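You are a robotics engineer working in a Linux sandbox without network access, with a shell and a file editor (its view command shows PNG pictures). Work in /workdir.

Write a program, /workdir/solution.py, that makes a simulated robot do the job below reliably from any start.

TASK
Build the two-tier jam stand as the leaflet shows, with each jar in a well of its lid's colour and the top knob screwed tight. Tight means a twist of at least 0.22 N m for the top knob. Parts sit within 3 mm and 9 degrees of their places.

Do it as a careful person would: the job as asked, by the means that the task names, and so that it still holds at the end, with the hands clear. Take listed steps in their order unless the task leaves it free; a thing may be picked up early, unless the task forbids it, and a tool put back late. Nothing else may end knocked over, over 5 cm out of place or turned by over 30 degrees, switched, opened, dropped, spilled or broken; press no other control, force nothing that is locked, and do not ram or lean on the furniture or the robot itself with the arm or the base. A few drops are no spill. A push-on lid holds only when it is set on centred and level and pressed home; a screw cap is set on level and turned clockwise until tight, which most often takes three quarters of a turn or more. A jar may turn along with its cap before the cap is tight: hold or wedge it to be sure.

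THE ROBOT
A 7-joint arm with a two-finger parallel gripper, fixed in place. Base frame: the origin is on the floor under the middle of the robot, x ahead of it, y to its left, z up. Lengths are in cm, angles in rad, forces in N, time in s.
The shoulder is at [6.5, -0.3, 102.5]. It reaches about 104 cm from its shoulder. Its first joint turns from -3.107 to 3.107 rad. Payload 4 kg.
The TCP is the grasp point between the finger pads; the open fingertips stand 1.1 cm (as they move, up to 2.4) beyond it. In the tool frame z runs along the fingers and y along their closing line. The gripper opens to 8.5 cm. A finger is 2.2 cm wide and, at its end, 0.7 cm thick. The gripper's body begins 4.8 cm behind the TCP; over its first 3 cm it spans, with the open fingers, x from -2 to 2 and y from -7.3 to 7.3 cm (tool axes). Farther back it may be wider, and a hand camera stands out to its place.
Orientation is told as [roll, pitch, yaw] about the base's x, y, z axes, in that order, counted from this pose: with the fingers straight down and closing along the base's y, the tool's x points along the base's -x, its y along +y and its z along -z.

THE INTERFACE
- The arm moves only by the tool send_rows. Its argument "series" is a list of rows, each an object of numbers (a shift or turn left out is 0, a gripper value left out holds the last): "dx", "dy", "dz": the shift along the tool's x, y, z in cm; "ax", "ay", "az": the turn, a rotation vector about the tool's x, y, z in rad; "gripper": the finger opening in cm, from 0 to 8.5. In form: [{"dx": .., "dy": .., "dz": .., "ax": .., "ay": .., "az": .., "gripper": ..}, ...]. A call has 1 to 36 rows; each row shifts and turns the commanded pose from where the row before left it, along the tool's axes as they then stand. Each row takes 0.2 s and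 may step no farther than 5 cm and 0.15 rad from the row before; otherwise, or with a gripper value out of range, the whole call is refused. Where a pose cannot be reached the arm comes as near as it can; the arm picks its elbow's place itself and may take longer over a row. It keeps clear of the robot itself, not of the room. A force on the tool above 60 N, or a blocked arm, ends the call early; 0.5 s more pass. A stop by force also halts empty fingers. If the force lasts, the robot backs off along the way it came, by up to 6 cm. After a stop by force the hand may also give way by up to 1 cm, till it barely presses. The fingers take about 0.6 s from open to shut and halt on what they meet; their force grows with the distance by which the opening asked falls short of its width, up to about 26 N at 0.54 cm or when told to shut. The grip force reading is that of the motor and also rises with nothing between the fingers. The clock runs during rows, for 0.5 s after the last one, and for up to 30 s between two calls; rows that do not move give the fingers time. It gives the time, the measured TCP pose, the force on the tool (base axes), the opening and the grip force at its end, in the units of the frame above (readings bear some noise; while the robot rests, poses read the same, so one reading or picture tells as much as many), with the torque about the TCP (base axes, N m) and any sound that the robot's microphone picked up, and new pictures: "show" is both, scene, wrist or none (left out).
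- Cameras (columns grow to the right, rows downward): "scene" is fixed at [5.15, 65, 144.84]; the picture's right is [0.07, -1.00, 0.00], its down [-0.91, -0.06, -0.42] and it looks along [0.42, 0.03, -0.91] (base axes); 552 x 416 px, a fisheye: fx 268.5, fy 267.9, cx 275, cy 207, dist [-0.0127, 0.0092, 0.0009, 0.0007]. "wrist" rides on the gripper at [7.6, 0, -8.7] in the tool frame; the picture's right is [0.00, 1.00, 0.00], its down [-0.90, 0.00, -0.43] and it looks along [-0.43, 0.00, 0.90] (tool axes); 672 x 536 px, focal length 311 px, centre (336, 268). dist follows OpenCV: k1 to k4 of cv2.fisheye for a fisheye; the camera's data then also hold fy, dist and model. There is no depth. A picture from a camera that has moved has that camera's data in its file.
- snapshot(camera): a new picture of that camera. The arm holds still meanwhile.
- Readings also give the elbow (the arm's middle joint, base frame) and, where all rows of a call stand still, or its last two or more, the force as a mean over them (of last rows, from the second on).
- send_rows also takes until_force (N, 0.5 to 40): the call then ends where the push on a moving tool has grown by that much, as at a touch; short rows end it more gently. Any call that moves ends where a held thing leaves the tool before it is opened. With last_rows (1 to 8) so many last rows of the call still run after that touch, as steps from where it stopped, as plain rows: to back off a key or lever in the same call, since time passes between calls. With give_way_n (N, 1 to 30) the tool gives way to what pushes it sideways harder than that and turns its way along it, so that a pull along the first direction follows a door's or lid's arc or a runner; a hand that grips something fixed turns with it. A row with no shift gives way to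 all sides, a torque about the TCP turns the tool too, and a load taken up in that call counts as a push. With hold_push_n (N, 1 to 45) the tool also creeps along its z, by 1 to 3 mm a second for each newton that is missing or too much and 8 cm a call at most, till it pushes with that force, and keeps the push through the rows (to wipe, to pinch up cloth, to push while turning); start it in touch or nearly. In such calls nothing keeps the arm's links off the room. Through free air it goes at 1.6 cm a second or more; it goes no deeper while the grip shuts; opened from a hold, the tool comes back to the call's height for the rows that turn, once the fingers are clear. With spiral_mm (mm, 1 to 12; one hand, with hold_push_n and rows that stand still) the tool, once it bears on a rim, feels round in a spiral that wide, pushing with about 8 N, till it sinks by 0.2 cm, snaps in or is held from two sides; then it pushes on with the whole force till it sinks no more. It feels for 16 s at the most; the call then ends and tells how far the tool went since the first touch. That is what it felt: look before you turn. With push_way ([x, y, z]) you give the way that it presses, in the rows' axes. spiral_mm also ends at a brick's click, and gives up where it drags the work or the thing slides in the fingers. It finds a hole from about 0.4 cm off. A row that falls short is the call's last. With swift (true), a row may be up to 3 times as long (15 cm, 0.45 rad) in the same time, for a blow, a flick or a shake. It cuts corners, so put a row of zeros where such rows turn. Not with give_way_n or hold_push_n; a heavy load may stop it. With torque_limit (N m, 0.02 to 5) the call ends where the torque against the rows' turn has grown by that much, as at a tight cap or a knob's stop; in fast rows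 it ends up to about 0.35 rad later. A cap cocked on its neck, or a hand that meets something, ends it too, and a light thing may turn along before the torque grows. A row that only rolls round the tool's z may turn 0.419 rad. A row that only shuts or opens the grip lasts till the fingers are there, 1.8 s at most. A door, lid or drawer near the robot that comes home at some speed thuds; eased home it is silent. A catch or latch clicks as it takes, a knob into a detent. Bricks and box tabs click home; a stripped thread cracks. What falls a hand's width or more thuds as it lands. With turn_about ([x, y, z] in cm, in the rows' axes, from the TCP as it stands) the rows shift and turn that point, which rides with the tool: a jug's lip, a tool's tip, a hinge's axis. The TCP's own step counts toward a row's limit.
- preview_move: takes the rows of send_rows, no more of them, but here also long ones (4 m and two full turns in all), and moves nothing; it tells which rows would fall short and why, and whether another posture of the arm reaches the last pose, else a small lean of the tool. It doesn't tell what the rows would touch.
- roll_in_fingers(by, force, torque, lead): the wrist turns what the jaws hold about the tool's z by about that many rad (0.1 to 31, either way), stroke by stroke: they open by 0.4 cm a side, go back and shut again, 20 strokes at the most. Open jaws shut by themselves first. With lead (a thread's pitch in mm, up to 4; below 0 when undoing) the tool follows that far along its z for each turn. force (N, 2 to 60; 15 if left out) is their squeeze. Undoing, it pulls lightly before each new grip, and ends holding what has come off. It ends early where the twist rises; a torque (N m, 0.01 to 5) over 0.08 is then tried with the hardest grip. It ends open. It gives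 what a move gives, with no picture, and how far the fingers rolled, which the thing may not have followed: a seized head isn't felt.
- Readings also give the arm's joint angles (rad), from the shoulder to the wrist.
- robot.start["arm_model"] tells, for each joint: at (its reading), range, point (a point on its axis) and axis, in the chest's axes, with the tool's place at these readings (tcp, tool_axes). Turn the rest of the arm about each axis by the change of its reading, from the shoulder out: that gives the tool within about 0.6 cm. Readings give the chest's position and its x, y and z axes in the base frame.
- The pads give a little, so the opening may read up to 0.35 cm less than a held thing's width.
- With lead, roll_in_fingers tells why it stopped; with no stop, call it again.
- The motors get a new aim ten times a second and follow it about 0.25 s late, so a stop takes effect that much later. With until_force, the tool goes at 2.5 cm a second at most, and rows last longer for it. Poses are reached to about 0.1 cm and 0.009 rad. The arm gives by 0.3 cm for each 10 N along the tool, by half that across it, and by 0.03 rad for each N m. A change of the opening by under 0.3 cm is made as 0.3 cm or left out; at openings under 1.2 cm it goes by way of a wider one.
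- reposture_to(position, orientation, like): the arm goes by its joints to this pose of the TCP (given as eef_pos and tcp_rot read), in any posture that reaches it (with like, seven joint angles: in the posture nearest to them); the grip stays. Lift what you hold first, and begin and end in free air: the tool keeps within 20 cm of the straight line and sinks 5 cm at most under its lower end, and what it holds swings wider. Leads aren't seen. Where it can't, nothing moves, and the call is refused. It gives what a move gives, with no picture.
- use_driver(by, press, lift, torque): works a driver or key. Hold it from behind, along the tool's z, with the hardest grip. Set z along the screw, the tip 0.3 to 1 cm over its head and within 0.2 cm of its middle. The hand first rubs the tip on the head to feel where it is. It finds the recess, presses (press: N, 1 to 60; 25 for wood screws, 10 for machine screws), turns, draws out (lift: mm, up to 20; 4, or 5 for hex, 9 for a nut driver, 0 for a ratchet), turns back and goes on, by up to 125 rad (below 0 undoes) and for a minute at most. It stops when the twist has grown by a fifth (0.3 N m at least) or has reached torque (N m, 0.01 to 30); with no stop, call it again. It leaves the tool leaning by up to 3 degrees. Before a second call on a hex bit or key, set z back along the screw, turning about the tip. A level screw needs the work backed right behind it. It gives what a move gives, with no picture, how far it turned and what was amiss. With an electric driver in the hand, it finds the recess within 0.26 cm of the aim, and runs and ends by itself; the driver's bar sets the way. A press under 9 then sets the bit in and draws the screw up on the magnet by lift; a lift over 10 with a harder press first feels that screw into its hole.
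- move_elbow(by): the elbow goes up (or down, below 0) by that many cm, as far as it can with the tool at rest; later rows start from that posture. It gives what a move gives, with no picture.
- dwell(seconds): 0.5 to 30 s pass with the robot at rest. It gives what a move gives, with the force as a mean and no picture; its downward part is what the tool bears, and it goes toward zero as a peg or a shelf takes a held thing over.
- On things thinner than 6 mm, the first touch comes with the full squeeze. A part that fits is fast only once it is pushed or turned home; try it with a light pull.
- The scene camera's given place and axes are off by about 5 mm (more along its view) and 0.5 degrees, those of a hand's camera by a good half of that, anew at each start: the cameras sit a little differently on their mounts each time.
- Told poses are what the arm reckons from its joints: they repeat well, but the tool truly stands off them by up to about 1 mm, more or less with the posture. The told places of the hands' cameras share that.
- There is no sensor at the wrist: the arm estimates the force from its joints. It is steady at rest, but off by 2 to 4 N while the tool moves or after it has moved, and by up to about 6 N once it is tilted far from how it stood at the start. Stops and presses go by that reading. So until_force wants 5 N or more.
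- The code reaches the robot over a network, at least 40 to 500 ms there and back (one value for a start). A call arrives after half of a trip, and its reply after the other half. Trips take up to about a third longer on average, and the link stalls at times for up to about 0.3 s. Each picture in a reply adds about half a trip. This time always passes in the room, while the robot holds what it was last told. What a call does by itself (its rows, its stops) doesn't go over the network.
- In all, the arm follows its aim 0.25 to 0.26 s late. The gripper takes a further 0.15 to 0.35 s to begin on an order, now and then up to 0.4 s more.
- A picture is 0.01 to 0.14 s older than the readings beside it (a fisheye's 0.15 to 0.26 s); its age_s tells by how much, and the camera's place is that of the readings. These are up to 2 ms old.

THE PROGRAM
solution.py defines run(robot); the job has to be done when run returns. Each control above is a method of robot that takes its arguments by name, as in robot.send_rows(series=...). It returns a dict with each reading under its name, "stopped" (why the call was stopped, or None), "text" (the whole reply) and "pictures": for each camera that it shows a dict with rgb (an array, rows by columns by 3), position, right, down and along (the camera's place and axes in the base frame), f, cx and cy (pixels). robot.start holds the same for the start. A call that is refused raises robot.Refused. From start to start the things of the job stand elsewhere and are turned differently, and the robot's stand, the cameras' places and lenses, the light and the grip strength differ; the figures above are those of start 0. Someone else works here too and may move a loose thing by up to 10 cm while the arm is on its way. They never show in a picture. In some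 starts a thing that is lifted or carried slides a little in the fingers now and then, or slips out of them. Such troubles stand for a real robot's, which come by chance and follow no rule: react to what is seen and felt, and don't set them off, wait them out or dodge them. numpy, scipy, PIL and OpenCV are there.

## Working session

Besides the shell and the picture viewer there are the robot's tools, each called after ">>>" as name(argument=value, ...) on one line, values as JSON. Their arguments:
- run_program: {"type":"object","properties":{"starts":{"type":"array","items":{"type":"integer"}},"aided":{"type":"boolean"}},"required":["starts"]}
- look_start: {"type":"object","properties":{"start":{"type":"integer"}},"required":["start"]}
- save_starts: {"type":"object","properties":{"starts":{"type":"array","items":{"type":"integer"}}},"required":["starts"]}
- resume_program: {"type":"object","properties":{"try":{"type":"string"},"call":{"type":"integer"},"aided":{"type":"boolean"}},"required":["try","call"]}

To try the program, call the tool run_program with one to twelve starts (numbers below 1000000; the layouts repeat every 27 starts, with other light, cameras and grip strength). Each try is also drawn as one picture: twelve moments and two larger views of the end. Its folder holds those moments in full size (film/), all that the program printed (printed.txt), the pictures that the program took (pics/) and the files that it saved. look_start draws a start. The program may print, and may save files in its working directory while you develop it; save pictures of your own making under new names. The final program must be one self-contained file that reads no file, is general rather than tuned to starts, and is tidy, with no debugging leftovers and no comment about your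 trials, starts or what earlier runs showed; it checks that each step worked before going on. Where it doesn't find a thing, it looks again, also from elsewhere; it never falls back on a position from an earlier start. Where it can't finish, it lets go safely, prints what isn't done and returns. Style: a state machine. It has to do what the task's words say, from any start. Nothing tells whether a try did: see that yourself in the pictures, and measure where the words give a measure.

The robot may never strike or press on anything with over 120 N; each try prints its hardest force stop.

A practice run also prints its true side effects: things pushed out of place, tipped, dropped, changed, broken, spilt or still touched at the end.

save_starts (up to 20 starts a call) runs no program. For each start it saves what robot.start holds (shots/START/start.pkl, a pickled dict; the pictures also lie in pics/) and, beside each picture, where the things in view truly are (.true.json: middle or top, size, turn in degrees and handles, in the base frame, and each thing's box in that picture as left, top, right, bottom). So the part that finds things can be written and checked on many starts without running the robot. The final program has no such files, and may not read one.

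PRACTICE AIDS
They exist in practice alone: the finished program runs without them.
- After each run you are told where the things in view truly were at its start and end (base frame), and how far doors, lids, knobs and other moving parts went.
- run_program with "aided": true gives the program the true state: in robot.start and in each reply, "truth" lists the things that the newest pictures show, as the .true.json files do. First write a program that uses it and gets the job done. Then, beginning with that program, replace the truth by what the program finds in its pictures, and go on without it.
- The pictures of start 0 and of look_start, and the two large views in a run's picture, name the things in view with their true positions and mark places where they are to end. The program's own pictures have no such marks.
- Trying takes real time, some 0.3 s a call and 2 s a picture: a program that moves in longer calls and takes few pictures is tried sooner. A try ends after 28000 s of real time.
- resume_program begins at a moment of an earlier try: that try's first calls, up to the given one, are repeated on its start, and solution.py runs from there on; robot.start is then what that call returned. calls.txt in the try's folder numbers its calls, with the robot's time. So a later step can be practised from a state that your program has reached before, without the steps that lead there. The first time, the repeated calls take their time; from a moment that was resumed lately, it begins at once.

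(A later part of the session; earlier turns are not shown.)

```bash
cd /workdir && cat src/c_vision.py
```

```text
# ---------------------------------------------------------------- pictures and outlines

def sample(image, uv):
    """Values of an image at an array of pixel places."""
    flat = np.asarray(uv, np.float32).reshape(-1, 2)
    size = len(flat)
    grid = np.resize(flat, (size // 1000 + 1, 1000, 2))
    values = cv2.remap(image, grid, None, cv2.INTER_LINEAR, borderMode=cv2.BORDER_REPLICATE)
    return values.reshape((-1,) + image.shape[2:])[:size].reshape(np.shape(uv)[:-1] + image.shape[2:])


def blur(image, sigma):
    return cv2.GaussianBlur(image, (0, 0), sigma)


class Mount:
    """What is learnt about the hand camera: its offset from the told pose, and its colour cast."""

    def __init__(self):
        self.offset = np.zeros(6)
        self.cast = np.array([1.04, 1.0, 0.9], np.float32)

    def learn_cast(self, views):
        grey = np.vstack([view.grey_pixels(view.rgb / self.cast) for view in views])
        if len(grey) > 1000:
            cast = np.median(grey, 0) * self.cast
            self.cast = cast / cast.mean()
        for view in views:
            view.update()


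class View:
    """A picture of the hand camera with its geometry, colours and edges."""

    def __init__(self, reply, mount):
        picture = reply["pictures"]["wrist"]
        self.mount = mount
        self.blockers = []
        self.tcp, self.tool = tool_pose(reply)
        self.opening = float(reply["grip_width"])
        self.told_eye = np.array(picture["position"], float)
        self.told_axes = np.array([picture["right"], picture["down"], picture["along"]], float)
        self.focal, self.centre = picture["f"], np.array([picture["cx"], picture["cy"]], float)
        self.rgb = blur(np.asarray(picture["rgb"], np.float32), 0.8)
        gain = 1 / (blur(self.rgb.mean(2), 4) + 20)[..., None]
        self.gx = cv2.Sobel(self.rgb, cv2.CV_32F, 1, 0, scale=1 / 8) * gain
        self.gy = cv2.Sobel(self.rgb, cv2.CV_32F, 0, 1, scale=1 / 8) * gain
        xx, yy, xy = (self.gx ** 2).sum(2), (self.gy ** 2).sum(2), (self.gx * self.gy).sum(2)
        self.grain = np.dstack([xx - yy, 2 * xy]) / (xx + yy + 0.1 ** 2)[..., None]
        self.update()

    def update(self):
        """Takes over the mount's calibration."""
        self.eye = self.told_eye + self.mount.offset[:3] @ self.told_axes
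        self.axes = rot(self.mount.offset[3:]).T @ self.told_axes
        hidden = np.zeros(self.rgb.shape[:2], np.uint8)
        for corners in hand_hulls(self.opening):
            uv = self.project(self.tcp + corners @ self.tool.T)
            cv2.fillConvexPoly(hidden, cv2.convexHull(np.round(uv).astype(np.int32)), 1)
        hidden[[0, -1]] = hidden[:, [0, -1]] = 1
        margin = 9 if self.mount.offset.any() else 25
        self.clear = (1 - cv2.dilate(hidden, np.ones((margin, margin), np.uint8))).astype(np.float32)
        balanced = self.rgb / self.mount.cast
        grey = self.grey_pixels(balanced)
        self.colour = balanced / (float(np.median(grey.mean(1))) if len(grey) > 300 else 140.0)
        pixels = self.colour[::4, ::4][self.clear[::4, ::4] > 0]
        self.wood = np.median(np.vstack([pixels[(tints(pixels)["wood"] > 0.9) & (pixels[:, 0] > 0.8)], np.ones(3)]), 0)

    def grey_pixels(self, image):
        pixels = image[::4, ::4][self.clear[::4, ::4] > 0]
        return pixels[(pixels.min(1) > 0.8 * pixels.max(1)) & (pixels.max(1) > 75)]

    def project(self, points):
        local = (np.asarray(points) - self.eye) @ self.axes.T
        return self.centre + self.focal * local[..., :2] / np.maximum(local[..., 2:], 0.5)

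    def on_level(self, uv, z):
        """Where the rays through these pixels meet a level plane."""
        flat = (np.asarray(uv, float) - self.centre) / self.focal
        rays = flat @ self.axes[:2] + self.axes[2]
        return self.eye + rays * (z - self.eye[2]) / np.minimum(rays[..., 2:], -0.05)

    def scale(self, point):
        """Pixels for each cm at this point."""
        return self.focal / max((point - self.eye) @ self.axes[2], 1.0)

    def unblocked(self, points, own=None):
        """Which of these points no blocker hides; own is the thing that they lie on."""
        solids = solids_of(thing for thing in self.blockers if thing is not own)
        return passes(points, self.eye, solids + [0, 0, 0.1, 0, -0.05])

    def shows(self, points, own=None):
        return (sample(self.clear, self.project(points)) > 0.99) & self.unblocked(points, own)

    def colours(self, points, own=None):
        """The colours of those points that are in view."""
        return sample(self.colour, self.project(points))[self.shows(points, own)]

    def coverage(self, thing):
        """The share of a thing's outline that is in view."""
        points, _, weights = thing.edges(self.eye)
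        return float(weights @ self.shows(points, thing) / weights.sum())

    def trace(self, thing):
        """A thing's edges in this picture: points, pixels, pixel normals, weights, and their full sum."""
        points, tangents, weights = thing.edges(self.eye)
        uv = self.project(points)
        step = self.project(points + 0.01 * tangents) - uv
        normals = step[:, ::-1] * [1, -1] / np.maximum(np.linalg.norm(step, axis=1, keepdims=True), 1e-9)
        return points, uv, normals, weights * self.unblocked(points, thing), weights.sum()

    def match(self, thing, shifts, most=1000):
        """How well edges run along a thing's outline (-1 to 1), for each shift of it in pixels."""
        _, uv, normals, weights, whole = self.trace(thing)
        stride = np.count_nonzero(weights) // most + 1
        keep = np.flatnonzero(weights)[::stride]
        if not len(keep):
            return np.zeros(len(shifts))
        uv, (nx, ny), weights = uv[keep], normals[keep].T, weights[keep] * stride
        places = uv + shifts[:, None]
        seen = sample(self.clear, places) * weights
        agreement = (sample(self.grain, places) * np.stack([nx ** 2 - ny ** 2, 2 * nx * ny], 1)).sum(-1)
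        least = 0.15 if thing in self.blockers else 0.5
        return (agreement * seen).sum(1) / np.maximum(seen.sum(1), least * whole)

    def support(self, thing):
        return float(self.match(thing, np.zeros((1, 2)))[0])

    def slide(self, thing, reach):
        """Shifts a thing on its level, by up to reach, to where its outline matches best."""
        anchor = thing.middle if thing.lean > 0.3 else thing.point(UP * min(thing.height, 3.0))
        span = min(reach * self.scale(anchor), 100)
        steps = np.linspace(-span, span, 2 * int(span / 1.4) + 3)
        shifts = combinations(steps, steps)
        scores = self.match(thing, shifts, 130)
        best = int(np.argmax(scores))
        thing.origin = thing.origin + self.on_level(self.project(anchor) + shifts[best], anchor[2]) - anchor
        return float(scores[best])

    def scan(self, thing, direction, least, most):
        """Shifts a thing in a direction to where its outline matches best, and tells by how much."""
        start, steps, scores = thing.origin, np.arange(least, most, 0.1), []
        for step in steps:
            thing.origin = start + step * direction
            scores.append(self.match(thing, combinations((-2, -1, 0, 1, 2), (-0.5, 0.5))).max())
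        best = steps[np.argmax(scores)]
        thing.origin = start + best * direction
        return best

    def across(self, places, normals):
        """The strength of the picture's edges at these places, across these normals."""
        change = sample(self.gx, places) * normals[..., :1] + sample(self.gy, places) * normals[..., 1:]
        return np.linalg.norm(change, axis=-1)

    def measure(self, thing, reach):
        """Finds the picture's edges near a thing's outline.

        Gives the outline's points, their gaps to the edges in pixels, the gaps' gradients
        with respect to a shift of the points, and weights.
        """
        points, uv, normals, weights, _ = self.trace(thing)
        steps = np.arange(-reach - 0.5, reach + 0.6, 0.5)
        strength = self.across(uv[:, None] + steps[:, None] * normals[:, None], normals[:, None])
        left, mid, right = strength[:, :-2], strength[:, 1:-1], strength[:, 2:]
        peaks = (mid >= left) * (mid > right) * np.sqrt(mid) * np.exp(-0.5 * (steps[1:-1] / reach) ** 2)
        pick = np.arange(len(uv)), peaks.argmax(1)
        left, mid, right = left[pick], mid[pick], right[pick]
        gaps = steps[1:-1][pick[1]] + 0.25 * (right - left) / np.maximum(2 * mid - left - right, 1e-6)
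        weights = weights * (peaks[pick] > 0) * ramp(mid, 0.03, 0.14) * (sample(self.clear, uv) > 0.99)
        depth = np.maximum((points - self.eye) @ self.axes[2], 0.5)
        inward = -(normals * (uv - self.centre)).sum(1) / self.focal
        gradients = np.column_stack([normals, inward]) @ self.axes * (self.focal / depth)[:, None]
        keep = weights > 0
        return points[keep], gaps[keep], gradients[keep], weights[keep]


def at_rest(thing):
    """The ways in which a thing at rest may be off: rows of (shift, turn), each one standard deviation."""
    turns = thing.kind in TIERS or thing.lean > 0.3
    return np.diag([2.0, 2.0, 0, 0, 0, 0.3 * turns])


def in_fingers(view, slid):
    """The ways in which a held thing may be off, if it has slid between the pads or not."""
    shift, turn = (0.4, 0.04) if slid else (0.06, 0.01)
    return lambda _: np.diag([shift, 0.05, shift, 0.003, turn, 0.005]) @ np.kron(np.eye(2), view.tool.T)


def on_post(_):
    """The ways in which a tier may be off, given its play on the post."""
    return np.diag([0.1, 0.1, 0.03, 0.015, 0.015, 0.03])


def adjust(sightings, freedom=at_rest, mount=None, reaches=(3, 2, 2, 1.5)):
    """Fits things to the pictures that show them; sightings is a list of (thing, views).

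    With a mount, the camera's offset is fitted along with them.
    """
    views = {view for _, seen in sightings for view in seen}
    ways = [freedom(thing) for thing, _ in sightings]
    mount_ways = np.diag([0.4] * 3 + [0.008] * 3)
    total = np.zeros(6 * len(sightings) + 6)
    if mount:
        total[-6:] = mount.offset / np.diag(mount_ways)
    for reach in reaches:
        normal, right = np.eye(len(total)), -total
        for i, (thing, seen) in enumerate(sightings):
            slots = np.r_[6 * i:6 * i + 6, -6:0]
            for view in seen:
                points, gaps, gradients, weights = view.measure(thing, reach)
                own = np.hstack([gradients, np.cross(points - thing.middle, gradients)]) @ ways[i].T
                camera = -np.hstack([gradients @ view.told_axes.T,
                                     np.cross(points - view.eye, gradients) @ view.axes.T]) @ mount_ways
                rows = np.hstack([own, camera * bool(mount)])
                weights = weights / (1 + (gaps / (0.4 * reach)) ** 2) * min(1.0, 60 / max(weights.sum(), 1))
                normal[np.ix_(slots, slots)] += rows.T @ (rows * weights[:, None])
                right[slots] += rows.T @ (gaps * weights)
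        change = np.linalg.solve(normal, right)
        total = total + change
        for i, (thing, _) in enumerate(sightings):
            step, middle = change[6 * i:6 * i + 6] @ ways[i], thing.middle
            thing.axes = rot(step[3:]) @ thing.axes
            thing.origin = middle + step[:3] - thing.axes[:, 2] * thing.height / 2
        if mount:
            mount.offset = total[-6:] @ mount_ways
            for view in views:
                view.update()


def shift_to_match(views, thing):
    """Shifts a thing on its level, by a finger's breadth at most, to where it best matches all these pictures."""
    def support(origin):
        thing.origin = origin
        return sum(view.match(thing, combinations((-1, 0, 1), (-1, 0, 1))).max() for view in views)

    steps = np.linspace(-1, 1, 15)
    thing.origin = max(thing.origin + combinations(steps, steps, [0]), key=support)


class Post(Thing):
    """The square part of the foot's post, whose edges tell how the foot is turned."""

    def edges(self, eye):
        found = square_edges((eye - self.origin) @ self.axes, POST, 5.0, POST_TOP - 0.3, 40, rim=0, crease=1)
        return self.point(found[:, :3]), found[:, 3:6] @ self.axes.T, found[:, 6]


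def turn_to_post(views, foot):
    """Turns the foot so that its square post fits these pictures."""
    def strength(yaw):
        post = Post(FOOT, foot.origin, spin(2, yaw))
        traces = [(view, view.trace(post)) for view in views]
        return sum(np.mean(np.sqrt(view.across(uv, normals)) * sample(view.clear, uv))
                   for view, (_, uv, normals, _, _) in traces)

    post = Post(FOOT, foot.origin, spin(2, max(np.arange(60) * np.pi / 120, key=strength)))
    adjust([(post, views)], lambda _: np.diag([0.1, 0.1, 0, 0, 0, 0.1]), reaches=(2, 2, 1.5, 1.5))
    foot.axes = post.axes


# ---------------------------------------------------------------- colours and detection

def tints(colour):
    """How much (0 to 1) each white-balanced colour looks like each material."""
    hsv = cv2.cvtColor(np.asarray(colour, np.float32).reshape(-1, 1, 3), cv2.COLOR_RGB2HSV)
    hue, saturation, value = np.moveaxis(hsv.reshape(np.shape(colour)), -1, 0)

    def near(middle, width):
        return ramp(abs(wrap(hue - middle, 360)), width + 8, width)

    shadow = near(35, 20) * ramp(saturation + 0.6 * value, 0.85, 0.7)
    return {RED: near(0, 9) * ramp(saturation, 0.15, 0.4) * ramp(value, 0.15, 0.3),
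            ORANGE: near(29, 12) * ramp(saturation, 0.2, 0.75) * ramp(value, 0.4, 0.8),
            PURPLE: near(285, 38) * ramp(saturation, 0.12, 0.35) * ramp(value, 0.06, 0.14),
            "wood": near(35, 15) * ramp(saturation, 0.25, 0.4) * ramp(value, 0.2, 0.4),
            "table": np.maximum(ramp(saturation, 0.25, 0.15), shadow) * ramp(value, 0.14, 0.24)
            * ramp(value, 1.5, 1.35)}


def ring_colours(view, thing, radii, heights, count=16):
    """Colours on circles about a thing's axis, where they are in view."""
    return view.colours(thing.point(np.vstack([r * circle(count) + z * UP for r in radii for z in heights])), thing)


def surroundings(view, thing):
    """Colours just outside a thing's silhouette."""
    heights = -0.9 * thing.lying, FOOT_RIM if thing.kind == FOOT else thing.height + 0.9 * thing.lying
    ends = view.project(thing.point(np.outer(heights, UP)))
    rims = thing.point([(thing.radius + 0.9) * circle(20) + z * UP for z in heights])
    outward = (view.project(rims) - ends[:, None]) @ (ends[1] - ends[0]) * [[-1], [1]] >= 0
    return view.colours(rims[outward], thing)


def right_way_up(view, jar):
    """How much whiter (-1 to 1) a jar is at its label than at its neck; below 0, its ends are swapped."""
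    eye = (view.eye - jar.origin) @ jar.axes
    points = jar.point(GLASS * unit(eye * [1, 1, 0]) + np.outer((2.85, 1.3), UP))
    if apart(eye, (0, 0)) < GLASS or apart(*view.project(points)) < 3 or not view.shows(points, jar).all():
        return 0.0
    across = np.linspace(-0.6, 0.6, 7)[:, None] * unit(np.cross(jar.axes[:, 2], view.eye - jar.origin))
    neck, label = np.median(sample(view.colour, view.project(points[:, None] + across)).min(2), 1)
    return float((label - neck) / (label + neck + 0.1))


def turn_to_label(view, thing):
    """Swaps a jar's ends if the pictures so far show its label nearer to the lid."""
    if thing.kind in JARS:
        thing.poise += right_way_up(view, thing)
        if thing.poise < -0.25:
            thing.origin, thing.axes = thing.point(thing.height * UP), thing.axes * [-1, 1, -1]
            thing.poise = -thing.poise


def likeness(view, thing):
    """How well (0 to 1) the colours at a thing's place suit its kind."""
    kind, height = thing.kind, thing.height
    radii = {FOOT: (4, 6), LARGE: (3, 5), SMALL: (6.8,), KNOB: (0.4, 0.9, 1.4), WASHER: (0.9, 1.2)}
    radii = radii.get(kind, (0.8, 1.6) if kind in JARS else (1.05,))
    if thing.upright:
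        top = ring_colours(view, thing, radii, [height if thing.radius < 5 else PLATE])
    else:
        top = ring_colours(view, thing, [0.55 * thing.radius], height * np.array([0.1, 0.5, 0.9]))
    around = surroundings(view, thing)
    if len(top) < 8 * len(radii) or len(around) < 6:
        return 0.0
    on_grey = tints(around)["table"]
    ground = np.median(around[on_grey > 0.5] if (on_grey > 0.5).sum() > 2 else around, 0)
    if thing.level > TABLE + 0.4:
        on_grey, ground = np.ones(len(around)), view.wood if kind in (ORANGE, BRASS, KNOB) else np.ones(3)
    r, g, b = np.maximum(np.median(top, 0), 0.01) / np.maximum(ground, 0.02)
    light, blue, green = (r + g + b) / 3, b / r, g / max(r, b)
    bore = ring_colours(view, thing, [0.1 if kind == WASHER else 0.4], [height], 6)
    hollow = 1 - np.median(bore.mean(1)) / max(np.median(top.mean(1)), 0.02) if len(bore) else 0.0
    hollow = max(hollow, thing.lying)
    shiny = ramp(light, 1.1, 1.3) * ramp(blue, 0.98, 0.9)
    brassy = max(ramp(blue, 0.75, 0.5), shiny) * ramp(green, 1.15, 1.02) * ramp(g / r, 0.3, 0.42)
    if kind in JARS:
        fit = ramp(tints(top)[kind].mean(), 0.05, 0.45) * ramp(blue if kind == ORANGE else 0, 0.85, 0.7)
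    elif kind in TIERS:
        painted = paint(view, thing, np.array([thing.yaw]))[0]
        fit = ramp(tints(top)["wood"].mean(), 0.1, 0.4) * ramp(painted, 0.1, 0.4)
    elif kind in (FOOT, BLACK):
        fit = ramp(light, 0.85, 0.65) * ramp(green, 1.35, 1.15) * ramp(blue, 0.5, 0.7) * ramp(blue, 2.2, 1.7)
    elif kind == GREEN:
        fit = ramp(green, 1.1, 1.3)
    elif kind == WASHER:
        fit = ramp(light, 1.05, 1.2) * ramp(hollow, 0.1, 0.25) * ramp(blue, 0.55, 0.7)
    elif kind == BRASS:
        fit = brassy * ramp(hollow, 0.1, 0.4)
    else:
        fit = brassy
    if thing.lying:
        on_grey = on_grey * (abs(around - np.median(top, 0)).max(1) > 0.2 * around.max(1))
    return float(fit * ramp(on_grey.mean() - 0.2 * thing.lying, 0.15, 0.4))


def paint(view, tier, yaws):
    """For each of these yaws of a tier, how much of its red or purple rings shows that colour."""
    jar = wells(tier.kind)[0][1]
    rings = np.vstack([middle + (WELL + WELL_RING) / 2 * circle(12) + RING * UP
                       for middle, kind in wells(tier.kind) if kind == jar])
    points = tier.origin + np.einsum("yij,pj->ypi", spin(2, yaws), rings)
    seen = view.shows(points, tier)
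    return (tints(sample(view.colour, view.project(points)))[jar] * seen).sum(1) / np.maximum(seen.sum(1), 12)


def turn_to_paint(view, thing):
    """Turns a tier so that its coloured rings lie where the picture shows them."""
    if thing.kind in TIERS:
        yaws = np.arange(45) * np.pi / 90
        thing.axes = spin(2, yaws[np.argmax(paint(view, thing, yaws))])


def locate(view, thing, reach):
    """Moves a thing to where its outline fits a picture, within reach of its place, and gives the support."""
    if view.slide(thing, reach) < 0.2:
        return 0.0
    adjust([(thing, [view])], reaches=(3, 2, 1.5))
    return max(view.support(thing), 0.0)


class Chart:
    """A picture redrawn on a level plane, for finding blobs of known size."""
    CELL = 0.3

    def __init__(self, view, z):
        height = view.eye[2] - z
        ahead = view.on_level(view.centre, z) - view.eye
        middle = view.eye + ahead * min(1.0, 0.8 * height / max(np.hypot(*ahead[:2]), 1e-6))
        steps = np.arange(-1.3 * height - 4, 1.3 * height + 4, self.CELL)
        self.points = combinations(middle[0] + steps, middle[1] + steps, [z]).reshape(len(steps), -1, 3)
        uv = view.project(self.points)
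        self.colour = sample(view.colour, uv)
        self.clear = sample(view.clear, uv)
        self.clear[self.clear > 0] *= view.unblocked(self.points[self.clear > 0])

    def mean(self, image, sigma):
        return blur(image * self.clear, sigma / self.CELL) / (blur(self.clear, sigma / self.CELL) + 1e-3)

    def blobs(self, image, r, floor, most, where=True):
        """The places where image is higher in a disc of radius r than round it."""
        response = (self.mean(image, 0.5 * r) - self.mean(image, 1.1 * r)) * ((self.clear > 0.99) & where)
        size = 2 * int(r / self.CELL) + 1
        peaks = (response > floor) & (response >= cv2.dilate(response, np.ones((size, size), np.uint8)))
        return self.points[peaks][np.argsort(-response[peaks])[:most]]

    def seeds(self, wanted, base):
        """Places worth a closer look, each with a kind of part that might be there."""
        tint = tints(self.colour)
        red, _, blue = np.moveaxis(np.log(self.colour + 0.15), -1, 0)
        within = apart(self.points, base.origin) < base.radius + 1 if base else True
        on_ground = within if base else self.mean(tint["table"], 3.0) > 0.2
        on_wood = self.mean(tint["wood"], 3.0) > 0.35
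        searches = [((kind,), tint[kind], 2.2, 0.1, 8, within) for kind in JARS]
        searches += [(SLEEVES + (KNOB,), -blue, 1.4, 0.08, 35, on_ground),
                     ((WASHER, KNOB, BRASS), red, 1.6, 0.025, 35, on_ground),
                     (TIERS, -self.colour[..., 0], 1.5, 0.06, 6, on_wood),
                     ((FOOT,), -blue, 7.0, 0.1, 6)]
        return [(point, kind) for kinds, *search in searches if any(kind in wanted for kind in kinds)
                for point in self.blobs(*search) for kind in kinds if kind in wanted]


def standing_at(view, kind, uv, level):
    """The standing part of this kind that a blob in a picture may be, as a list."""
    blob_height = FOOT_RIM if kind == FOOT else SIZE[kind][1] * (0.8 if kind in JARS + (WASHER,) else 0.6)
    thing = Thing(kind, at_height(view.on_level(uv, level + blob_height), level))
    for reach in (1.2, 0.6) if kind in TIERS else (2.0 if kind == FOOT else 1.2,):
        turn_to_paint(view, thing)
        match = view.slide(thing, reach)
    if match < 0.25 or likeness(view, thing) < 0.1:
        return []
    adjust([(thing, [view])], reaches=(3, 2, 1.5))
    return [thing]


def fallen_at(view, kind, uv, level):
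    """The lying or upturned parts of this kind that a blob in a picture may be."""
    spot, two_ended = at_height(view.on_level(uv, level + SIZE[kind][0]), level), kind in JARS + (KNOB,)
    things = [resting(kind, spot, np.pi / 2, k * np.pi / 12) for k in range(24 if two_ended else 12)]
    if SIZE[kind][0] > 5 or view.scale(spot) < 5 or max(likeness(view, thing) for thing in things[:12:4]) < 0.1:
        return []
    things += [resting(kind, spot, np.pi)] * (kind == KNOB)
    things = sorted(things, key=lambda thing: -view.slide(thing, 2.0))[:4]
    for thing in things:
        adjust([(thing, [view])], reaches=(5, 3, 2, 1.5))
    return [thing for thing in things if view.coverage(thing) > 0.85]


def rated(view, things):
    """Those of these things that a picture shows, each with its score."""
    for thing in things:
        thing.score = view.support(thing) * likeness(view, thing)
        turn_to_label(view, thing)
    return best_apart([thing for thing in things if thing.score > (0.3 if thing.upright else 0.4)])


def detect(view, wanted, finder=standing_at, base=None):
    """The wanted kinds of parts in a picture, on the table or else on a wide part that is their base."""
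    level = base.origin[2] + (PLATE + RING) / 2 if base else TABLE
    seeds = Chart(view, level + 2.5).seeds(wanted, base) if wanted else []
    return rated(view, [thing for point, kind in seeds for thing in finder(view, kind, view.project(point), level)])


def best_apart(things):
    """Of things that claim the same place, keeps the best rated."""
    kept = []
    for thing in sorted(things, key=lambda t: -t.score * t.radius ** 0.25):
        if all(apart(thing.middle, k.middle) > thing.radius + k.radius - 0.8 for k in kept):
            kept.append(thing)
    return kept
```

```bash
cd /workdir && cat dev/hook.py dev/drop.py dev/ev.sh dev/snap.py dev/ed.py
```

```text
# ================================================================ development hook
import pickle as _pk, time as _tm
_TN={'jam stand foot':FOOT,'large tier':LARGE,'small tier':SMALL,'strawberry jam jar':RED,'marmalade jar':ORANGE,'grape jelly jar':PURPLE,'short black sleeve':BLACK,'long brass sleeve':BRASS,'green sleeve':GREEN,'thick washer':WASHER,'top knob':KNOB}
_LOG=open('log.txt','w'); _SNAP=[]; _B=[None]; _CALLS=[0]
def _log(*a): print(*a,file=_LOG,flush=True)
def _r(x,n=2): return np.round(np.asarray(x,float),n).tolist()
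def _truth(reply):
    T=reply.get('truth') or []; T=T['things'] if isinstance(T,dict) else T
    return [t for t in T if t['name'] in _TN]
def _err(thing,reply=None):
    T=[t for t in _truth(reply or _B[0].arm.reply) if _TN[t['name']]==thing.kind]
    if not T: return 'n/a'
    m=thing.middle; t=min(T,key=lambda t:np.linalg.norm(np.array(t['centre'])-m))
    s=f"err{_r(m-t['centre'])} tilt {t.get('tilt')}/{np.degrees(thing.lean):.1f}"
    if thing.radius>5: s+=f" dyaw {np.degrees(wrap(thing.yaw-np.radians(t['yaw']),np.pi/2)):.1f}"
    return s
def _dump(t): return t and (t.kind,t.origin.copy(),t.axes.copy(),float(t.score))
_ARMED=[False]; _DROP=0; _DROPS=Counter(); _RNG=[None]
class _Robot:
    def __init__(s,r): s._r=r; s.start=r.start; s.Refused=r.Refused
    def __getattr__(s,name):
        def call(**k):
            b=_B[0]
            if _ARMED[0] and name=='send_rows':
                _ARMED[0]=False; n=int(_RNG[0].integers(5,21)); kind=b.job.kind
                if n<len(k['series']) and _RNG[0].random()<_DROP*(0 if kind==FOOT or _DROPS[kind]>(kind in JARS) or not b.job.base else .25 if kind in JARS else .65):
                    _DROPS[kind]+=1; S=k['series'][:n]; S[n-3]['gripper']=b.arm.width+1.0
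                    s._r.send_rows(series=S); rep=dict(s._r.send_rows(series=[{'gripper':0.0}])); _CALLS[0]+=2
                    rep['stopped']=f'INJECTED row {n}: the held thing left the tool'; _log('    #%d'%_CALLS[0],rep['stopped']); return rep
            try: rep=getattr(s._r,name)(**k)
            except s._r.Refused as e: _log('    REFUSED',name,str(e)[:200]); raise
            _CALLS[0]+=1
            if name=='roll_in_fingers' and rep['stopped']: _log('    TEXT',rep['text'][rep['text'].find('fingers rolled'):].replace('\n',' | '))
            extra=[l for l in rep['text'].split('\n') if any(w in l for w in('reach','sound','thud','click','crack','short'))]
            if rep['stopped'] or extra or name=='roll_in_fingers': _log(f"    #{_CALLS[0]} {name} t{rep.get('time_s')} pos{rep['eef_pos']} F{rep['contact_force']} M{rep['moment']} w{rep['grip_width']} q{_r(rep['joint angles'],1)}",rep['stopped'],extra, rep['text'][rep['text'].find('fingers rolled'):][:34].replace('\n',' | ') if name=='roll_in_fingers' else '')
            return rep
        return call
def _wrap(cls,name,after):
    f=getattr(cls,name)
    def g(self,*a,**k):
        out=f(self,*a,**k); after(self,out,*a); return out
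    setattr(cls,name,g)
def _pic(b,view):
    w=b.world; rep=dict(b.arm.reply); p=dict(rep['pictures']['wrist']); p['rgb']=cv2.imencode('.png',np.asarray(p['rgb'],np.uint8))[1]; rep['pictures']={'wrist':p}
    _SNAP.append(dict(reply=rep,offset=w.mount.offset.copy(),cast=w.mount.cast.copy(),stand=[_dump(t) for t in w.stand],guesses=[_dump(t) for t in w.guesses],held=_dump(w.held),leaflet=w.leaflet and dict(w.leaflet.__dict__),area=w.area,state=_STATE[0],job=b.job and _dump(b.job.thing)))
    _log(f'  pic {len(_SNAP)-1}',*(['ODD',_odd(rep)] if _odd(rep) else []))
_STATE=['']
_wrap(Builder,'picture',_pic)
_wrap(World,'refit_load',lambda w,o,v:_log('    load',_err(w.held),o,'sup %.2f cov %.2f'%(w.held.score,v.coverage(w.held)),'slid %.2f'%np.linalg.norm(_B[0].load.out_of(v.tcp,v.tool).origin-w.held.origin)))
_wrap(World,'refit_knob',lambda w,o,v,k:_log('    knob z %.2f sup %.2f'%(k.origin[2],o)))
_wrap(World,'confirms',lambda w,o,v,t:_log('    confirms',o,t.kind,_err(t),'sup %.2f cov %.2f'%(v.support(t),v.coverage(t))))
_wrap(World,'find_stand',lambda w,o,v:_log('    find_stand',o,_err(w.stand[0])))
_wrap(World,'check_jars',lambda w,o,v:_log('    jars',[round(float(t.score),2) for t in w.stand if t.kind in JARS],'loose',[(t.kind,_r(t.origin),round(float(t.score),2)) for t in w.guesses if t.level>74.4]))
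def _odd(rep): return [(_TN[t['name']],t['centre'],t.get('tilt')) for t in _truth(rep) if (t.get('tilt') or 0)>6]
_wrap(World,'refit_post',lambda w,o,v:_log('    post',_err(w.stand[0]),'sup %.2f cov %.2f'%(v.support(w.stand[0]),v.coverage(w.stand[0]))))
_wrap(World,'refit_tier',lambda w,o,v,t:_log('    tier',_err(t),'sup %.2f cov %.2f'%(v.support(t),v.coverage(t))))
_wrap(World,'stand_is_there',lambda w,o,v:_log('    stand',o,w.landmark(v).kind,'sup %.2f cov %.2f'%(v.support(w.landmark(v)),v.coverage(w.landmark(v))),_err(w.landmark(v))))
_wrap(World,'calibrate',lambda w,o,*a:_log('    mount',_r(w.mount.offset,4),'missing',dict(w.wanted()-Counter(t.kind for t in w.loose())),'low',[(t.kind,round(float(t.score),2)) for t in w.loose() if t.score<.55]))
import io as _io
_SAVED={}; _RESUME=None; _ALL=Counter()
class _P(_pk.Pickler):
    def persistent_id(s,o): return o.__name__ if isinstance(o,type) and globals().get(o.__name__) is o and o is not Counter else None
class _U(_pk.Unpickler):
    def persistent_load(s,n): return globals()[n]
def _save(b,name):
    d={k:v for k,v in b.__dict__.items() if k not in('robot','arm','views','visits','plan')}; d['plan']=b.plan and tuple(b.plan); d['aim']=(b.arm.point,b.arm.axes)
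    f=_io.BytesIO(); _P(f).dump(d); _SAVED[_CALLS[0],name]=f.getvalue()
def _restore(b,run,call,name):
    d=_U(_io.BytesIO(_pk.load(open(f'/workdir/runs/{run}/states.pkl','rb'))[call,name])).load()
    b.arm.point,b.arm.axes=d.pop('aim'); d['plan']=d['plan'] and Plan(*d['plan']); b.__dict__.update(d); _CALLS[0]=call
    Builder.survey=lambda b: State[name.upper()]
def _state(name):
    f=getattr(Builder,name)
    def g(b):
        _save(b,name); _STATE[0]=name; _ARMED[0]=name=='carry'; t0=_tm.process_time()
        if name=='recover' and b.load: _log('    truth of load',_err(b.load.out_of(*tool_pose(b.arm.reply))),'load at',_r(b.load.out_of(*tool_pose(b.arm.reply)).origin,1))
        _log(f"{name.upper()} #{_CALLS[0]} t{b.arm.reply.get('time_s')} pose{_r(b.arm.pose)} q{_r(b.arm.joints,1)}")
        out=f(b); j=b.job
        if name=='choose' and j and out is State.APPROACH: _log(f"  JOB {j.kind} {'' if j.base else 'ASIDE'} from{_r(j.thing.origin,1)} lean {j.thing.lean:.1f}>{j.place.lean:.1f} score {j.thing.score:.2f} to{_r(j.goal().origin,1)} grip h{b.plan.grip[3]-azimuth(b.plan.grip):.2f} t{b.plan.grip[4]:.2f} cpu {_tm.process_time()-t0:.1f}")
        if name=='approach': _log('    thing',_err(j.thing),'score %.2f'%j.thing.score)
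        if name=='study': _log('    foot',_err(b.world.stand[0]))
        if name=='grasp': _log('    width',b.arm.width)
        if name=='grasp' and b.load: _log('    gripped',_err(b.load.out_of(*tool_pose(b.arm.reply))),b.arm.reply['grip_force'])
        if name=='carry' and b.load: _log('    carried',_err(b.load.out_of(*tool_pose(b.arm.reply))),b.arm.width,b.arm.reply['contact_force'])
        if name=='lower' and b.load: _log('    lowered',_err(b.load.out_of(*tool_pose(b.arm.reply))),'above goal %.2f'%(b.load.out_of(*tool_pose(b.arm.reply)).origin[2]-j.goal().origin[2]),b.arm.reply['contact_force'])
        if name=='search': _log('    missing',dict(b.world.missing()),'FALLEN',[(t.kind,_r(t.middle,1),round(np.degrees(t.lean)),round(float(t.score),2)) for t in b.world.loose() if t.lean>.1 or t.level>74.4])
        _ALL[name]+=1
        return out
    setattr(Builder,name,g)
for _s in State:
    if hasattr(Builder,_s.name.lower()): _state(_s.name.lower())
def _final(b):
    w,arm=b.world,b.arm
    if b.twists<2: return
    T={}
    for d in _SNAP[-3:]:
        for t in _truth(d['reply']): T[t['name'],tuple(np.round(np.array(t['centre'])/.5))]=t
    tiers={_TN[t['name']]:t for t in T.values() if _TN[t['name']] in TIERS}; out=[]
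    for t in T.values():
        k=_TN[t['name']]; tier=tiers.get(SMALL if k==PURPLE else LARGE)
        if k in JARS and tier:
            c=np.array(tier['centre']); out.append(min(float(apart(t['centre'],c+spin(2,np.radians(tier['yaw']))@m)) for m,j in wells(_TN[tier['name']]) if j==k))
    _log('FINAL jar offsets',_r(sorted(out)),'tilts',max(t.get('tilt') or 0 for t in T.values()) if T else None)
    if not _MEASURE: return
    knob=w.on_stand(KNOB); b.job=Job(knob,knob,w.stand[0]); pose=b.job.grips([azimuth(knob.origin)+.5],[0.0])[0]
    b.swing(perch(pose)); b.go(raised(pose,2.5)); arm.follow([pose])
    def turn(n,a,tag):
        r=[]
        for _ in range(n):
            rep=b.robot.send_rows(series=[{'az':a},{},{},{}]); r.append((round(float(wrap(rep['tcp_rot'][2]-y0)),3),rep['moment'][2]))
        _log('TWIST',tag,r)
    y0=arm.reply['tcp_rot'][2]
    turn(4,-.02,'free back'); turn(4,.02,'free on'); b.robot.send_rows(series=[{'gripper':0.0}]); turn(10,-.015,'undo'); turn(14,.015,'on'); b.robot.send_rows(series=[{'gripper':5.0}]); b.robot.send_rows(series=[{'dz':-3}]*3)
_MEASURE=False; _SEED=0
def run(robot):
    b=_B[0]=Builder(_Robot(robot)); t0=_tm.time()
    _RNG[0]=np.random.default_rng(int(abs(sum(robot.start['eef_pos']))*100)+_SEED)
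    if _RESUME: _restore(b,*_RESUME)
    try: b.work(); _final(b)
    finally:
        _pk.dump(_SAVED,open('states.pkl','wb'))
        _log('END real',round(_tm.time()-t0),'cpu',round(_tm.process_time()),dict(_ALL)); [_pk.dump(_SNAP[i:i+20],open(f'snaps{i//20:03}.pkl','wb')) for i in range(0,len(_SNAP),20)]
        print('end',{k:v for k,v in _ALL.items() if k in('search','study','grasp','lower','recover','tighten','inspect','find_stand')})
_DROP=1
#!/bin/sh
# events of interest in runs
for d in "$@"; do echo "=== $d"; awk '
/JOB/{job=$2" "$3" "($4=="ASIDE"?"aside":"")" "$(NF-2); n++}
/^[A-Z_]+ #/{st=$1; call=$2}
/ slid /{ if ($NF>0.3) print n, job, "SLID", $0}
/left the tool|out of reach|thud|crack|truth of load|find_stand|confirms False|stand False|missing \{.[a-z]|loose \[\(/{print n, job, st, call, $0}
/lowered/{ for(i=1;i<=NF;i++) if($i=="goal") g=$(i+1); if (g>0.3 && job !~ /knob|foot/) print n, job, $0}
/ODD/{ if ($0!~last || last=="") print n, $0; last=substr($0,index($0,"ODD")+7,12)}
/^END|^FINAL/{print}' /workdir/runs/$d/log.txt | sed 's/  */ /g; s/; the commanded pose.*//; s/out of reach, approached as far as the arm can//' | cut -c1-${W:-230}; done
exec(open('/workdir/dev/lib.py').read())
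_C={}
def snaps(run):
    if run not in _C: _C[run]=[d for f in sorted(glob.glob(f'/workdir/runs/{run}/snaps*.pkl') or glob.glob(f'/workdir/keep/{run}/snaps*.pkl')) for d in pickle.load(open(f,'rb'))]
    return _C[run]
def reply_of(d):
    rep=dict(d['reply']); p=dict(rep['pictures']['wrist']); p['rgb']=cv2.imdecode(p['rgb'],1); rep['pictures']={'wrist':p}; return rep
def load(run,i,mount=None):
    d=snaps(run)[i]; w=World()
    if mount: w.mount=mount
    else: w.mount.offset=d['offset'].copy(); w.mount.cast=d['cast']
    w.stand=[Thing(*t) for t in d['stand']]; w.guesses=[Thing(*t) for t in d['guesses']]; w.held=d['held'] and Thing(*d['held']); w.area=d['area']
    if d['leaflet']: w.leaflet=Leaflet.__new__(Leaflet); w.leaflet.__dict__=dict(d['leaflet'])
    rep=reply_of(d); v=View(rep,w.mount); v.blockers=w.blockers(); v.reply=rep
    return w,v
def truths(v):
    T=v.reply.get('truth') or []; T=T['things'] if isinstance(T,dict) else T
    return [t for t in T if t['name'] in TN]
def true_of(v,thing):
    T=[t for t in truths(v) if TN[t['name']]==thing.kind]
    return min(T,key=lambda t:np.linalg.norm(np.array(t['centre'])-thing.middle)) if T else None
def sheet(ims,cols=2,name='a'):
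    ims=list(ims)
    while len(ims)%cols: ims.append(np.zeros_like(ims[0]))
    cv2.imwrite(f'/workdir/pics/{name}.png',np.vstack([np.hstack(ims[i:i+cols]) for i in range(0,len(ims),cols)]))
def label(im,s): cv2.putText(im,str(s),(8,22),0,.7,(0,255,255),2); return im
if __name__=='__main__' and len(sys.argv)>2:
    out=[]
    for a in sys.argv[2:]:
        w,v=load(sys.argv[1],int(a.rstrip('r'))); out.append(label(draw(v,[] if a[-1]=='r' else w.blockers()+w.loose(),label=False),a))
    sheet(out,2 if len(out)<5 else 3)
def sub(p,a,b):
    p='/workdir/'+p; s=open(p).read(); assert s.count(a)>=1,(p,a); open(p,'w').write(s.replace(a,b))
def between(p,a,b,new):
    p='/workdir/'+p; s=open(p).read(); i=s.index(a); j=s.index(b,i) if b else len(s); open(p,'w').write(s[:i]+new+s[j:])
```

```bash
cd /workdir && ls keep/028_start14 | head -30; grep -n "INJECTED" keep/028_start14/log.txt; tail -90 keep/028_start14/log.txt | cut -c1-260
```

```text
calls.txt
film
film.png
log.txt
pics
printed.txt
snaps000.pkl
snaps001.pkl
snaps002.pkl
snaps003.pkl
snaps004.pkl
snaps005.pkl
snaps006.pkl
snaps007.pkl
solution.py
states.pkl
116:    #106 INJECTED row 11: the held thing left the tool
214:    #206 INJECTED row 16: the held thing left the tool
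283:    #271 INJECTED row 14: the held thing left the tool
366:    #338 INJECTED row 17: the held thing left the tool
390:    #362 INJECTED row 14: the held thing left the tool
    gripped n/a 23.9
CARRY #600 t1407.5 pose[57.78, 25.76, 79.08, 0.73, 0.3] q[0.4, 0.8, -0.1, 1.7, -0.1, 0.4, 0.4]
    carried n/a 2.47 [0.9, 2.0, -0.7]
ALIGN #601 t1409.5 pose[61.62, 29.8, 79.75, 0.49, 0.3] q[0.6, 0.8, 0.1, 1.5, -0.2, 0.5, 0.1]
  pic 131 ODD [('red jar', [46.2, 48.9, 80.8], 90)]
    load n/a False sup 0.70 cov 0.59 slid 0.02
LOWER #603 t1411.5 pose[61.62, 29.82, 79.75, 0.49, 0.29] q[0.6, 0.8, 0.1, 1.5, -0.2, 0.5, 0.1]
    lowered n/a above goal 0.02 [1.2, 2.8, -0.9]
RELEASE #605 t1414.2 pose[61.62, 29.81, 78.07, 0.49, 0.29] q[0.6, 0.9, 0.1, 1.5, -0.2, 0.5, 0.1]
CHECK #607 t1416.7 pose[61.62, 29.82, 81.48, 0.49, 0.29] q[0.6, 0.8, 0.1, 1.5, -0.1, 0.6, 0.1]
  pic 132 ODD [('red jar', [46.2, 48.9, 80.8], 90)]
CHOOSE #608 t1417.5 pose[61.62, 29.82, 81.48, 0.49, 0.29] q[0.6, 0.8, 0.1, 1.5, -0.1, 0.6, 0.1]
  JOB green sleeve ASIDE from[62.0, 30.0, 74.0] lean 0.0>0.0 score 0.75 to[58.0, 26.0, 74.0] grip h0.00 t0.30 cpu 1.1
APPROACH #608 t1417.5 pose[61.62, 29.82, 81.48, 0.49, 0.29] q[0.6, 0.8, 0.1, 1.5, -0.1, 0.6, 0.1]
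  pic 133 ODD [('red jar', [46.2, 48.9, 80.8], 90)]
    tier err[0.04, 0.02, 0.01] tilt 0/0.9 dyaw 0.6 sup 0.73 cov 0.41
    stand True large tier sup 0.73 cov 0.41 err[0.04, 0.02, 0.01] tilt 0/0.9 dyaw 0.6
  pic 134 ODD [('red jar', [46.2, 48.9, 80.8], 90)]
    stand None foot sup 0.01 cov 0.03 err[0.13, -0.02, 0.0] tilt 0/0.0 dyaw 3.0
    thing n/a score 0.74
GRASP #614 t1432.3 pose[61.76, 29.86, 83.58, 0.49, 0.3] q[0.5, 0.8, -0.0, 1.5, 0.0, 0.6, 0.0]
    width 2.47
    gripped n/a 23.8
CARRY #619 t1441.5 pose[61.71, 29.78, 79.1, 0.49, 0.3] q[0.5, 0.8, -0.0, 1.5, 0.0, 0.5, 0.0]
    carried n/a 2.47 [2.7, 3.0, -1.5]
ALIGN #620 t1443.5 pose[57.73, 25.78, 79.77, 0.72, 0.3] q[0.3, 0.8, -0.2, 1.7, 0.1, 0.4, 0.3]
  pic 135 ODD [('red jar', [46.2, 48.9, 80.8], 90)]
    load n/a False sup 0.72 cov 0.60 slid 0.03
LOWER #622 t1445.9 pose[57.75, 25.81, 79.74, 0.73, 0.29] q[0.3, 0.8, -0.2, 1.7, 0.1, 0.4, 0.2]
    lowered n/a above goal 0.04 [2.1, 2.3, -1.1]
RELEASE #624 t1448.6 pose[57.76, 25.79, 78.08, 0.73, 0.29] q[0.3, 0.8, -0.2, 1.7, 0.1, 0.4, 0.3]
CHECK #626 t1451.0 pose[57.77, 25.79, 81.49, 0.73, 0.29] q[0.3, 0.7, -0.2, 1.7, 0.1, 0.5, 0.3]
  pic 136 ODD [('red jar', [46.2, 48.9, 80.8], 90)]
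CHOOSE #627 t1451.8 pose[57.77, 25.79, 81.49, 0.73, 0.29] q[0.3, 0.7, -0.2, 1.7, 0.1, 0.5, 0.3]
  JOB green sleeve ASIDE from[58.0, 26.0, 74.0] lean 0.0>0.0 score 0.77 to[62.0, 30.0, 74.0] grip h0.26 t0.30 cpu 1.1
APPROACH #627 t1451.8 pose[57.77, 25.79, 81.49, 0.73, 0.29] q[0.3, 0.7, -0.2, 1.7, 0.1, 0.5, 0.3]
  pic 137 ODD [('red jar', [46.2, 48.9, 80.8], 90)]
    tier err[0.04, 0.01, 0.0] tilt 0/0.6 dyaw 0.6 sup 0.76 cov 0.59
    stand True large tier sup 0.76 cov 0.59 err[0.04, 0.01, 0.0] tilt 0/0.6 dyaw 0.6
  pic 138 ODD [('red jar', [46.2, 48.9, 80.8], 90)]
    stand None foot sup 0.00 cov 0.00 err[0.13, -0.02, 0.0] tilt 0/0.0 dyaw 3.0
    thing n/a score 0.74
GRASP #633 t1466.8 pose[57.76, 25.73, 83.58, 0.72, 0.3] q[0.4, 0.7, -0.0, 1.7, -0.1, 0.5, 0.4]
    width 2.47
    gripped n/a 23.8
CARRY #638 t1476.2 pose[57.8, 25.74, 79.1, 0.72, 0.3] q[0.4, 0.8, -0.1, 1.7, -0.1, 0.4, 0.4]
    carried n/a 2.47 [0.8, 3.0, -1.1]
ALIGN #639 t1478.2 pose[61.69, 29.83, 79.71, 0.49, 0.3] q[0.6, 0.8, 0.1, 1.5, -0.2, 0.5, 0.1]
  pic 139 ODD [('red jar', [46.2, 48.9, 80.8], 90)]
    load n/a False sup 0.72 cov 0.59 slid 0.02
LOWER #641 t1480.2 pose[61.71, 29.86, 79.71, 0.49, 0.3] q[0.6, 0.8, 0.1, 1.5, -0.2, 0.5, 0.1]
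    lowered n/a above goal 0.01 [1.8, 2.2, -1.6]
RELEASE #643 t1482.9 pose[61.71, 29.87, 78.04, 0.49, 0.3] q[0.6, 0.9, 0.1, 1.5, -0.2, 0.5, 0.1]
CHECK #645 t1485.2 pose[61.71, 29.86, 81.44, 0.49, 0.3] q[0.6, 0.8, 0.1, 1.5, -0.2, 0.6, 0.1]
  pic 140 ODD [('red jar', [46.2, 48.9, 80.8], 90)]
CHOOSE #646 t1486.0 pose[61.71, 29.86, 81.44, 0.49, 0.3] q[0.6, 0.8, 0.1, 1.5, -0.2, 0.6, 0.1]
SEARCH #646 t1486.0 pose[61.71, 29.86, 81.44, 0.49, 0.3] q[0.6, 0.8, 0.1, 1.5, -0.2, 0.6, 0.1]
  pic 141 ODD [('red jar', [46.2, 48.9, 80.8], 90)]
    stand None large tier sup 0.42 cov 0.09 err[0.04, 0.01, 0.0] tilt 0/0.6 dyaw 0.6
    missing {} FALLEN []
CHOOSE #648 t1493.7 pose[55.69, 29.91, 99.99, -0.01, 0.6] q[1.2, 0.4, 0.6, 1.7, 0.2, 0.6, -0.8]
SEARCH #648 t1493.7 pose[55.69, 29.91, 99.99, -0.01, 0.6] q[1.2, 0.4, 0.6, 1.7, 0.2, 0.6, -0.8]
  pic 142 ODD [('red jar', [46.2, 48.9, 80.8], 90)]
    stand None large tier sup 0.54 cov 0.10 err[0.04, 0.01, 0.0] tilt 0/0.6 dyaw 0.6
    missing {} FALLEN []
CHOOSE #650 t1500.0 pose[49.68, 29.67, 87.98, 0.04, 0.6] q[1.3, 0.6, 0.7, 2.0, 0.3, 0.2, -1.0]
SEARCH #650 t1500.0 pose[49.68, 29.67, 87.98, 0.04, 0.6] q[1.3, 0.6, 0.7, 2.0, 0.3, 0.2, -1.0]
  pic 143 ODD [('red jar', [46.2, 48.9, 80.8], 90)]
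    stand None large tier sup 0.77 cov 0.17 err[0.04, 0.01, 0.0] tilt 0/0.6 dyaw 0.6
    missing {} FALLEN []
CHOOSE #652 t1504.8 pose[43.69, 29.09, 88.0, 0.1, 0.6] q[1.5, 0.5, 0.8, 2.2, 0.3, 0.1, -1.1]
SEARCH #652 t1504.8 pose[43.69, 29.09, 88.0, 0.1, 0.6] q[1.5, 0.5, 0.8, 2.2, 0.3, 0.1, -1.1]
  pic 144 ODD [('red jar', [46.2, 48.9, 80.8], 90)]
    tier err[0.05, -0.01, 0.0] tilt 0/0.7 dyaw 0.5 sup 0.79 cov 0.30
    stand True large tier sup 0.79 cov 0.30 err[0.05, -0.01, 0.0] tilt 0/0.7 dyaw 0.5
    missing {} FALLEN []
CHOOSE #654 t1511.4 pose[41.28, 23.6, 88.0, 1.16, 0.6] q[0.4, 0.4, 0.1, 2.3, 1.7, -0.5, -0.9]
SEARCH #654 t1511.4 pose[41.28, 23.6, 88.0, 1.16, 0.6] q[0.4, 0.4, 0.1, 2.3, 1.7, -0.5, -0.9]
  pic 145 ODD [('red jar', [46.2, 48.9, 80.8], 90)]
    tier err[0.06, 0.0, 0.01] tilt 0/0.6 dyaw 0.5 sup 0.79 cov 0.26
    stand True large tier sup 0.79 cov 0.26 err[0.06, 0.0, 0.01] tilt 0/0.6 dyaw 0.5
    missing {} FALLEN []
CHOOSE #656 t1515.8 pose[41.98, 20.24, 88.01, 1.09, 0.6] q[0.3, 0.4, 0.2, 2.3, 1.7, -0.5, -0.8]
SEARCH #656 t1515.8 pose[41.98, 20.24, 88.01, 1.09, 0.6] q[0.3, 0.4, 0.2, 2.3, 1.7, -0.5, -0.8]
  pic 146 ODD [('red jar', [46.2, 48.9, 80.8], 90)]
    stand None large tier sup 0.67 cov 0.13 err[0.06, 0.0, 0.01] tilt 0/0.6 dyaw 0.5
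    missing {} FALLEN []
CHOOSE #660 t1532.3 pose[40.11, 22.96, 87.99, 0.01, 0.6] q[1.0, 0.4, 0.1, 2.3, 1.4, 0.4, -2.3]
GIVE_UP #660 t1532.3 pose[40.11, 22.96, 87.99, 0.01, 0.6] q[1.0, 0.4, 0.1, 2.3, 1.4, 0.4, -2.3]
END real 2839 cpu 175 {'survey': 1, 'choose': 38, 'study': 3, 'approach': 28, 'grasp': 28, 'carry': 24, 'align': 23, 'lower': 24, 'release': 23, 'check': 23, 'find_stand': 1, 'recover': 5, 'search': 11, 'give_up': 1}
```

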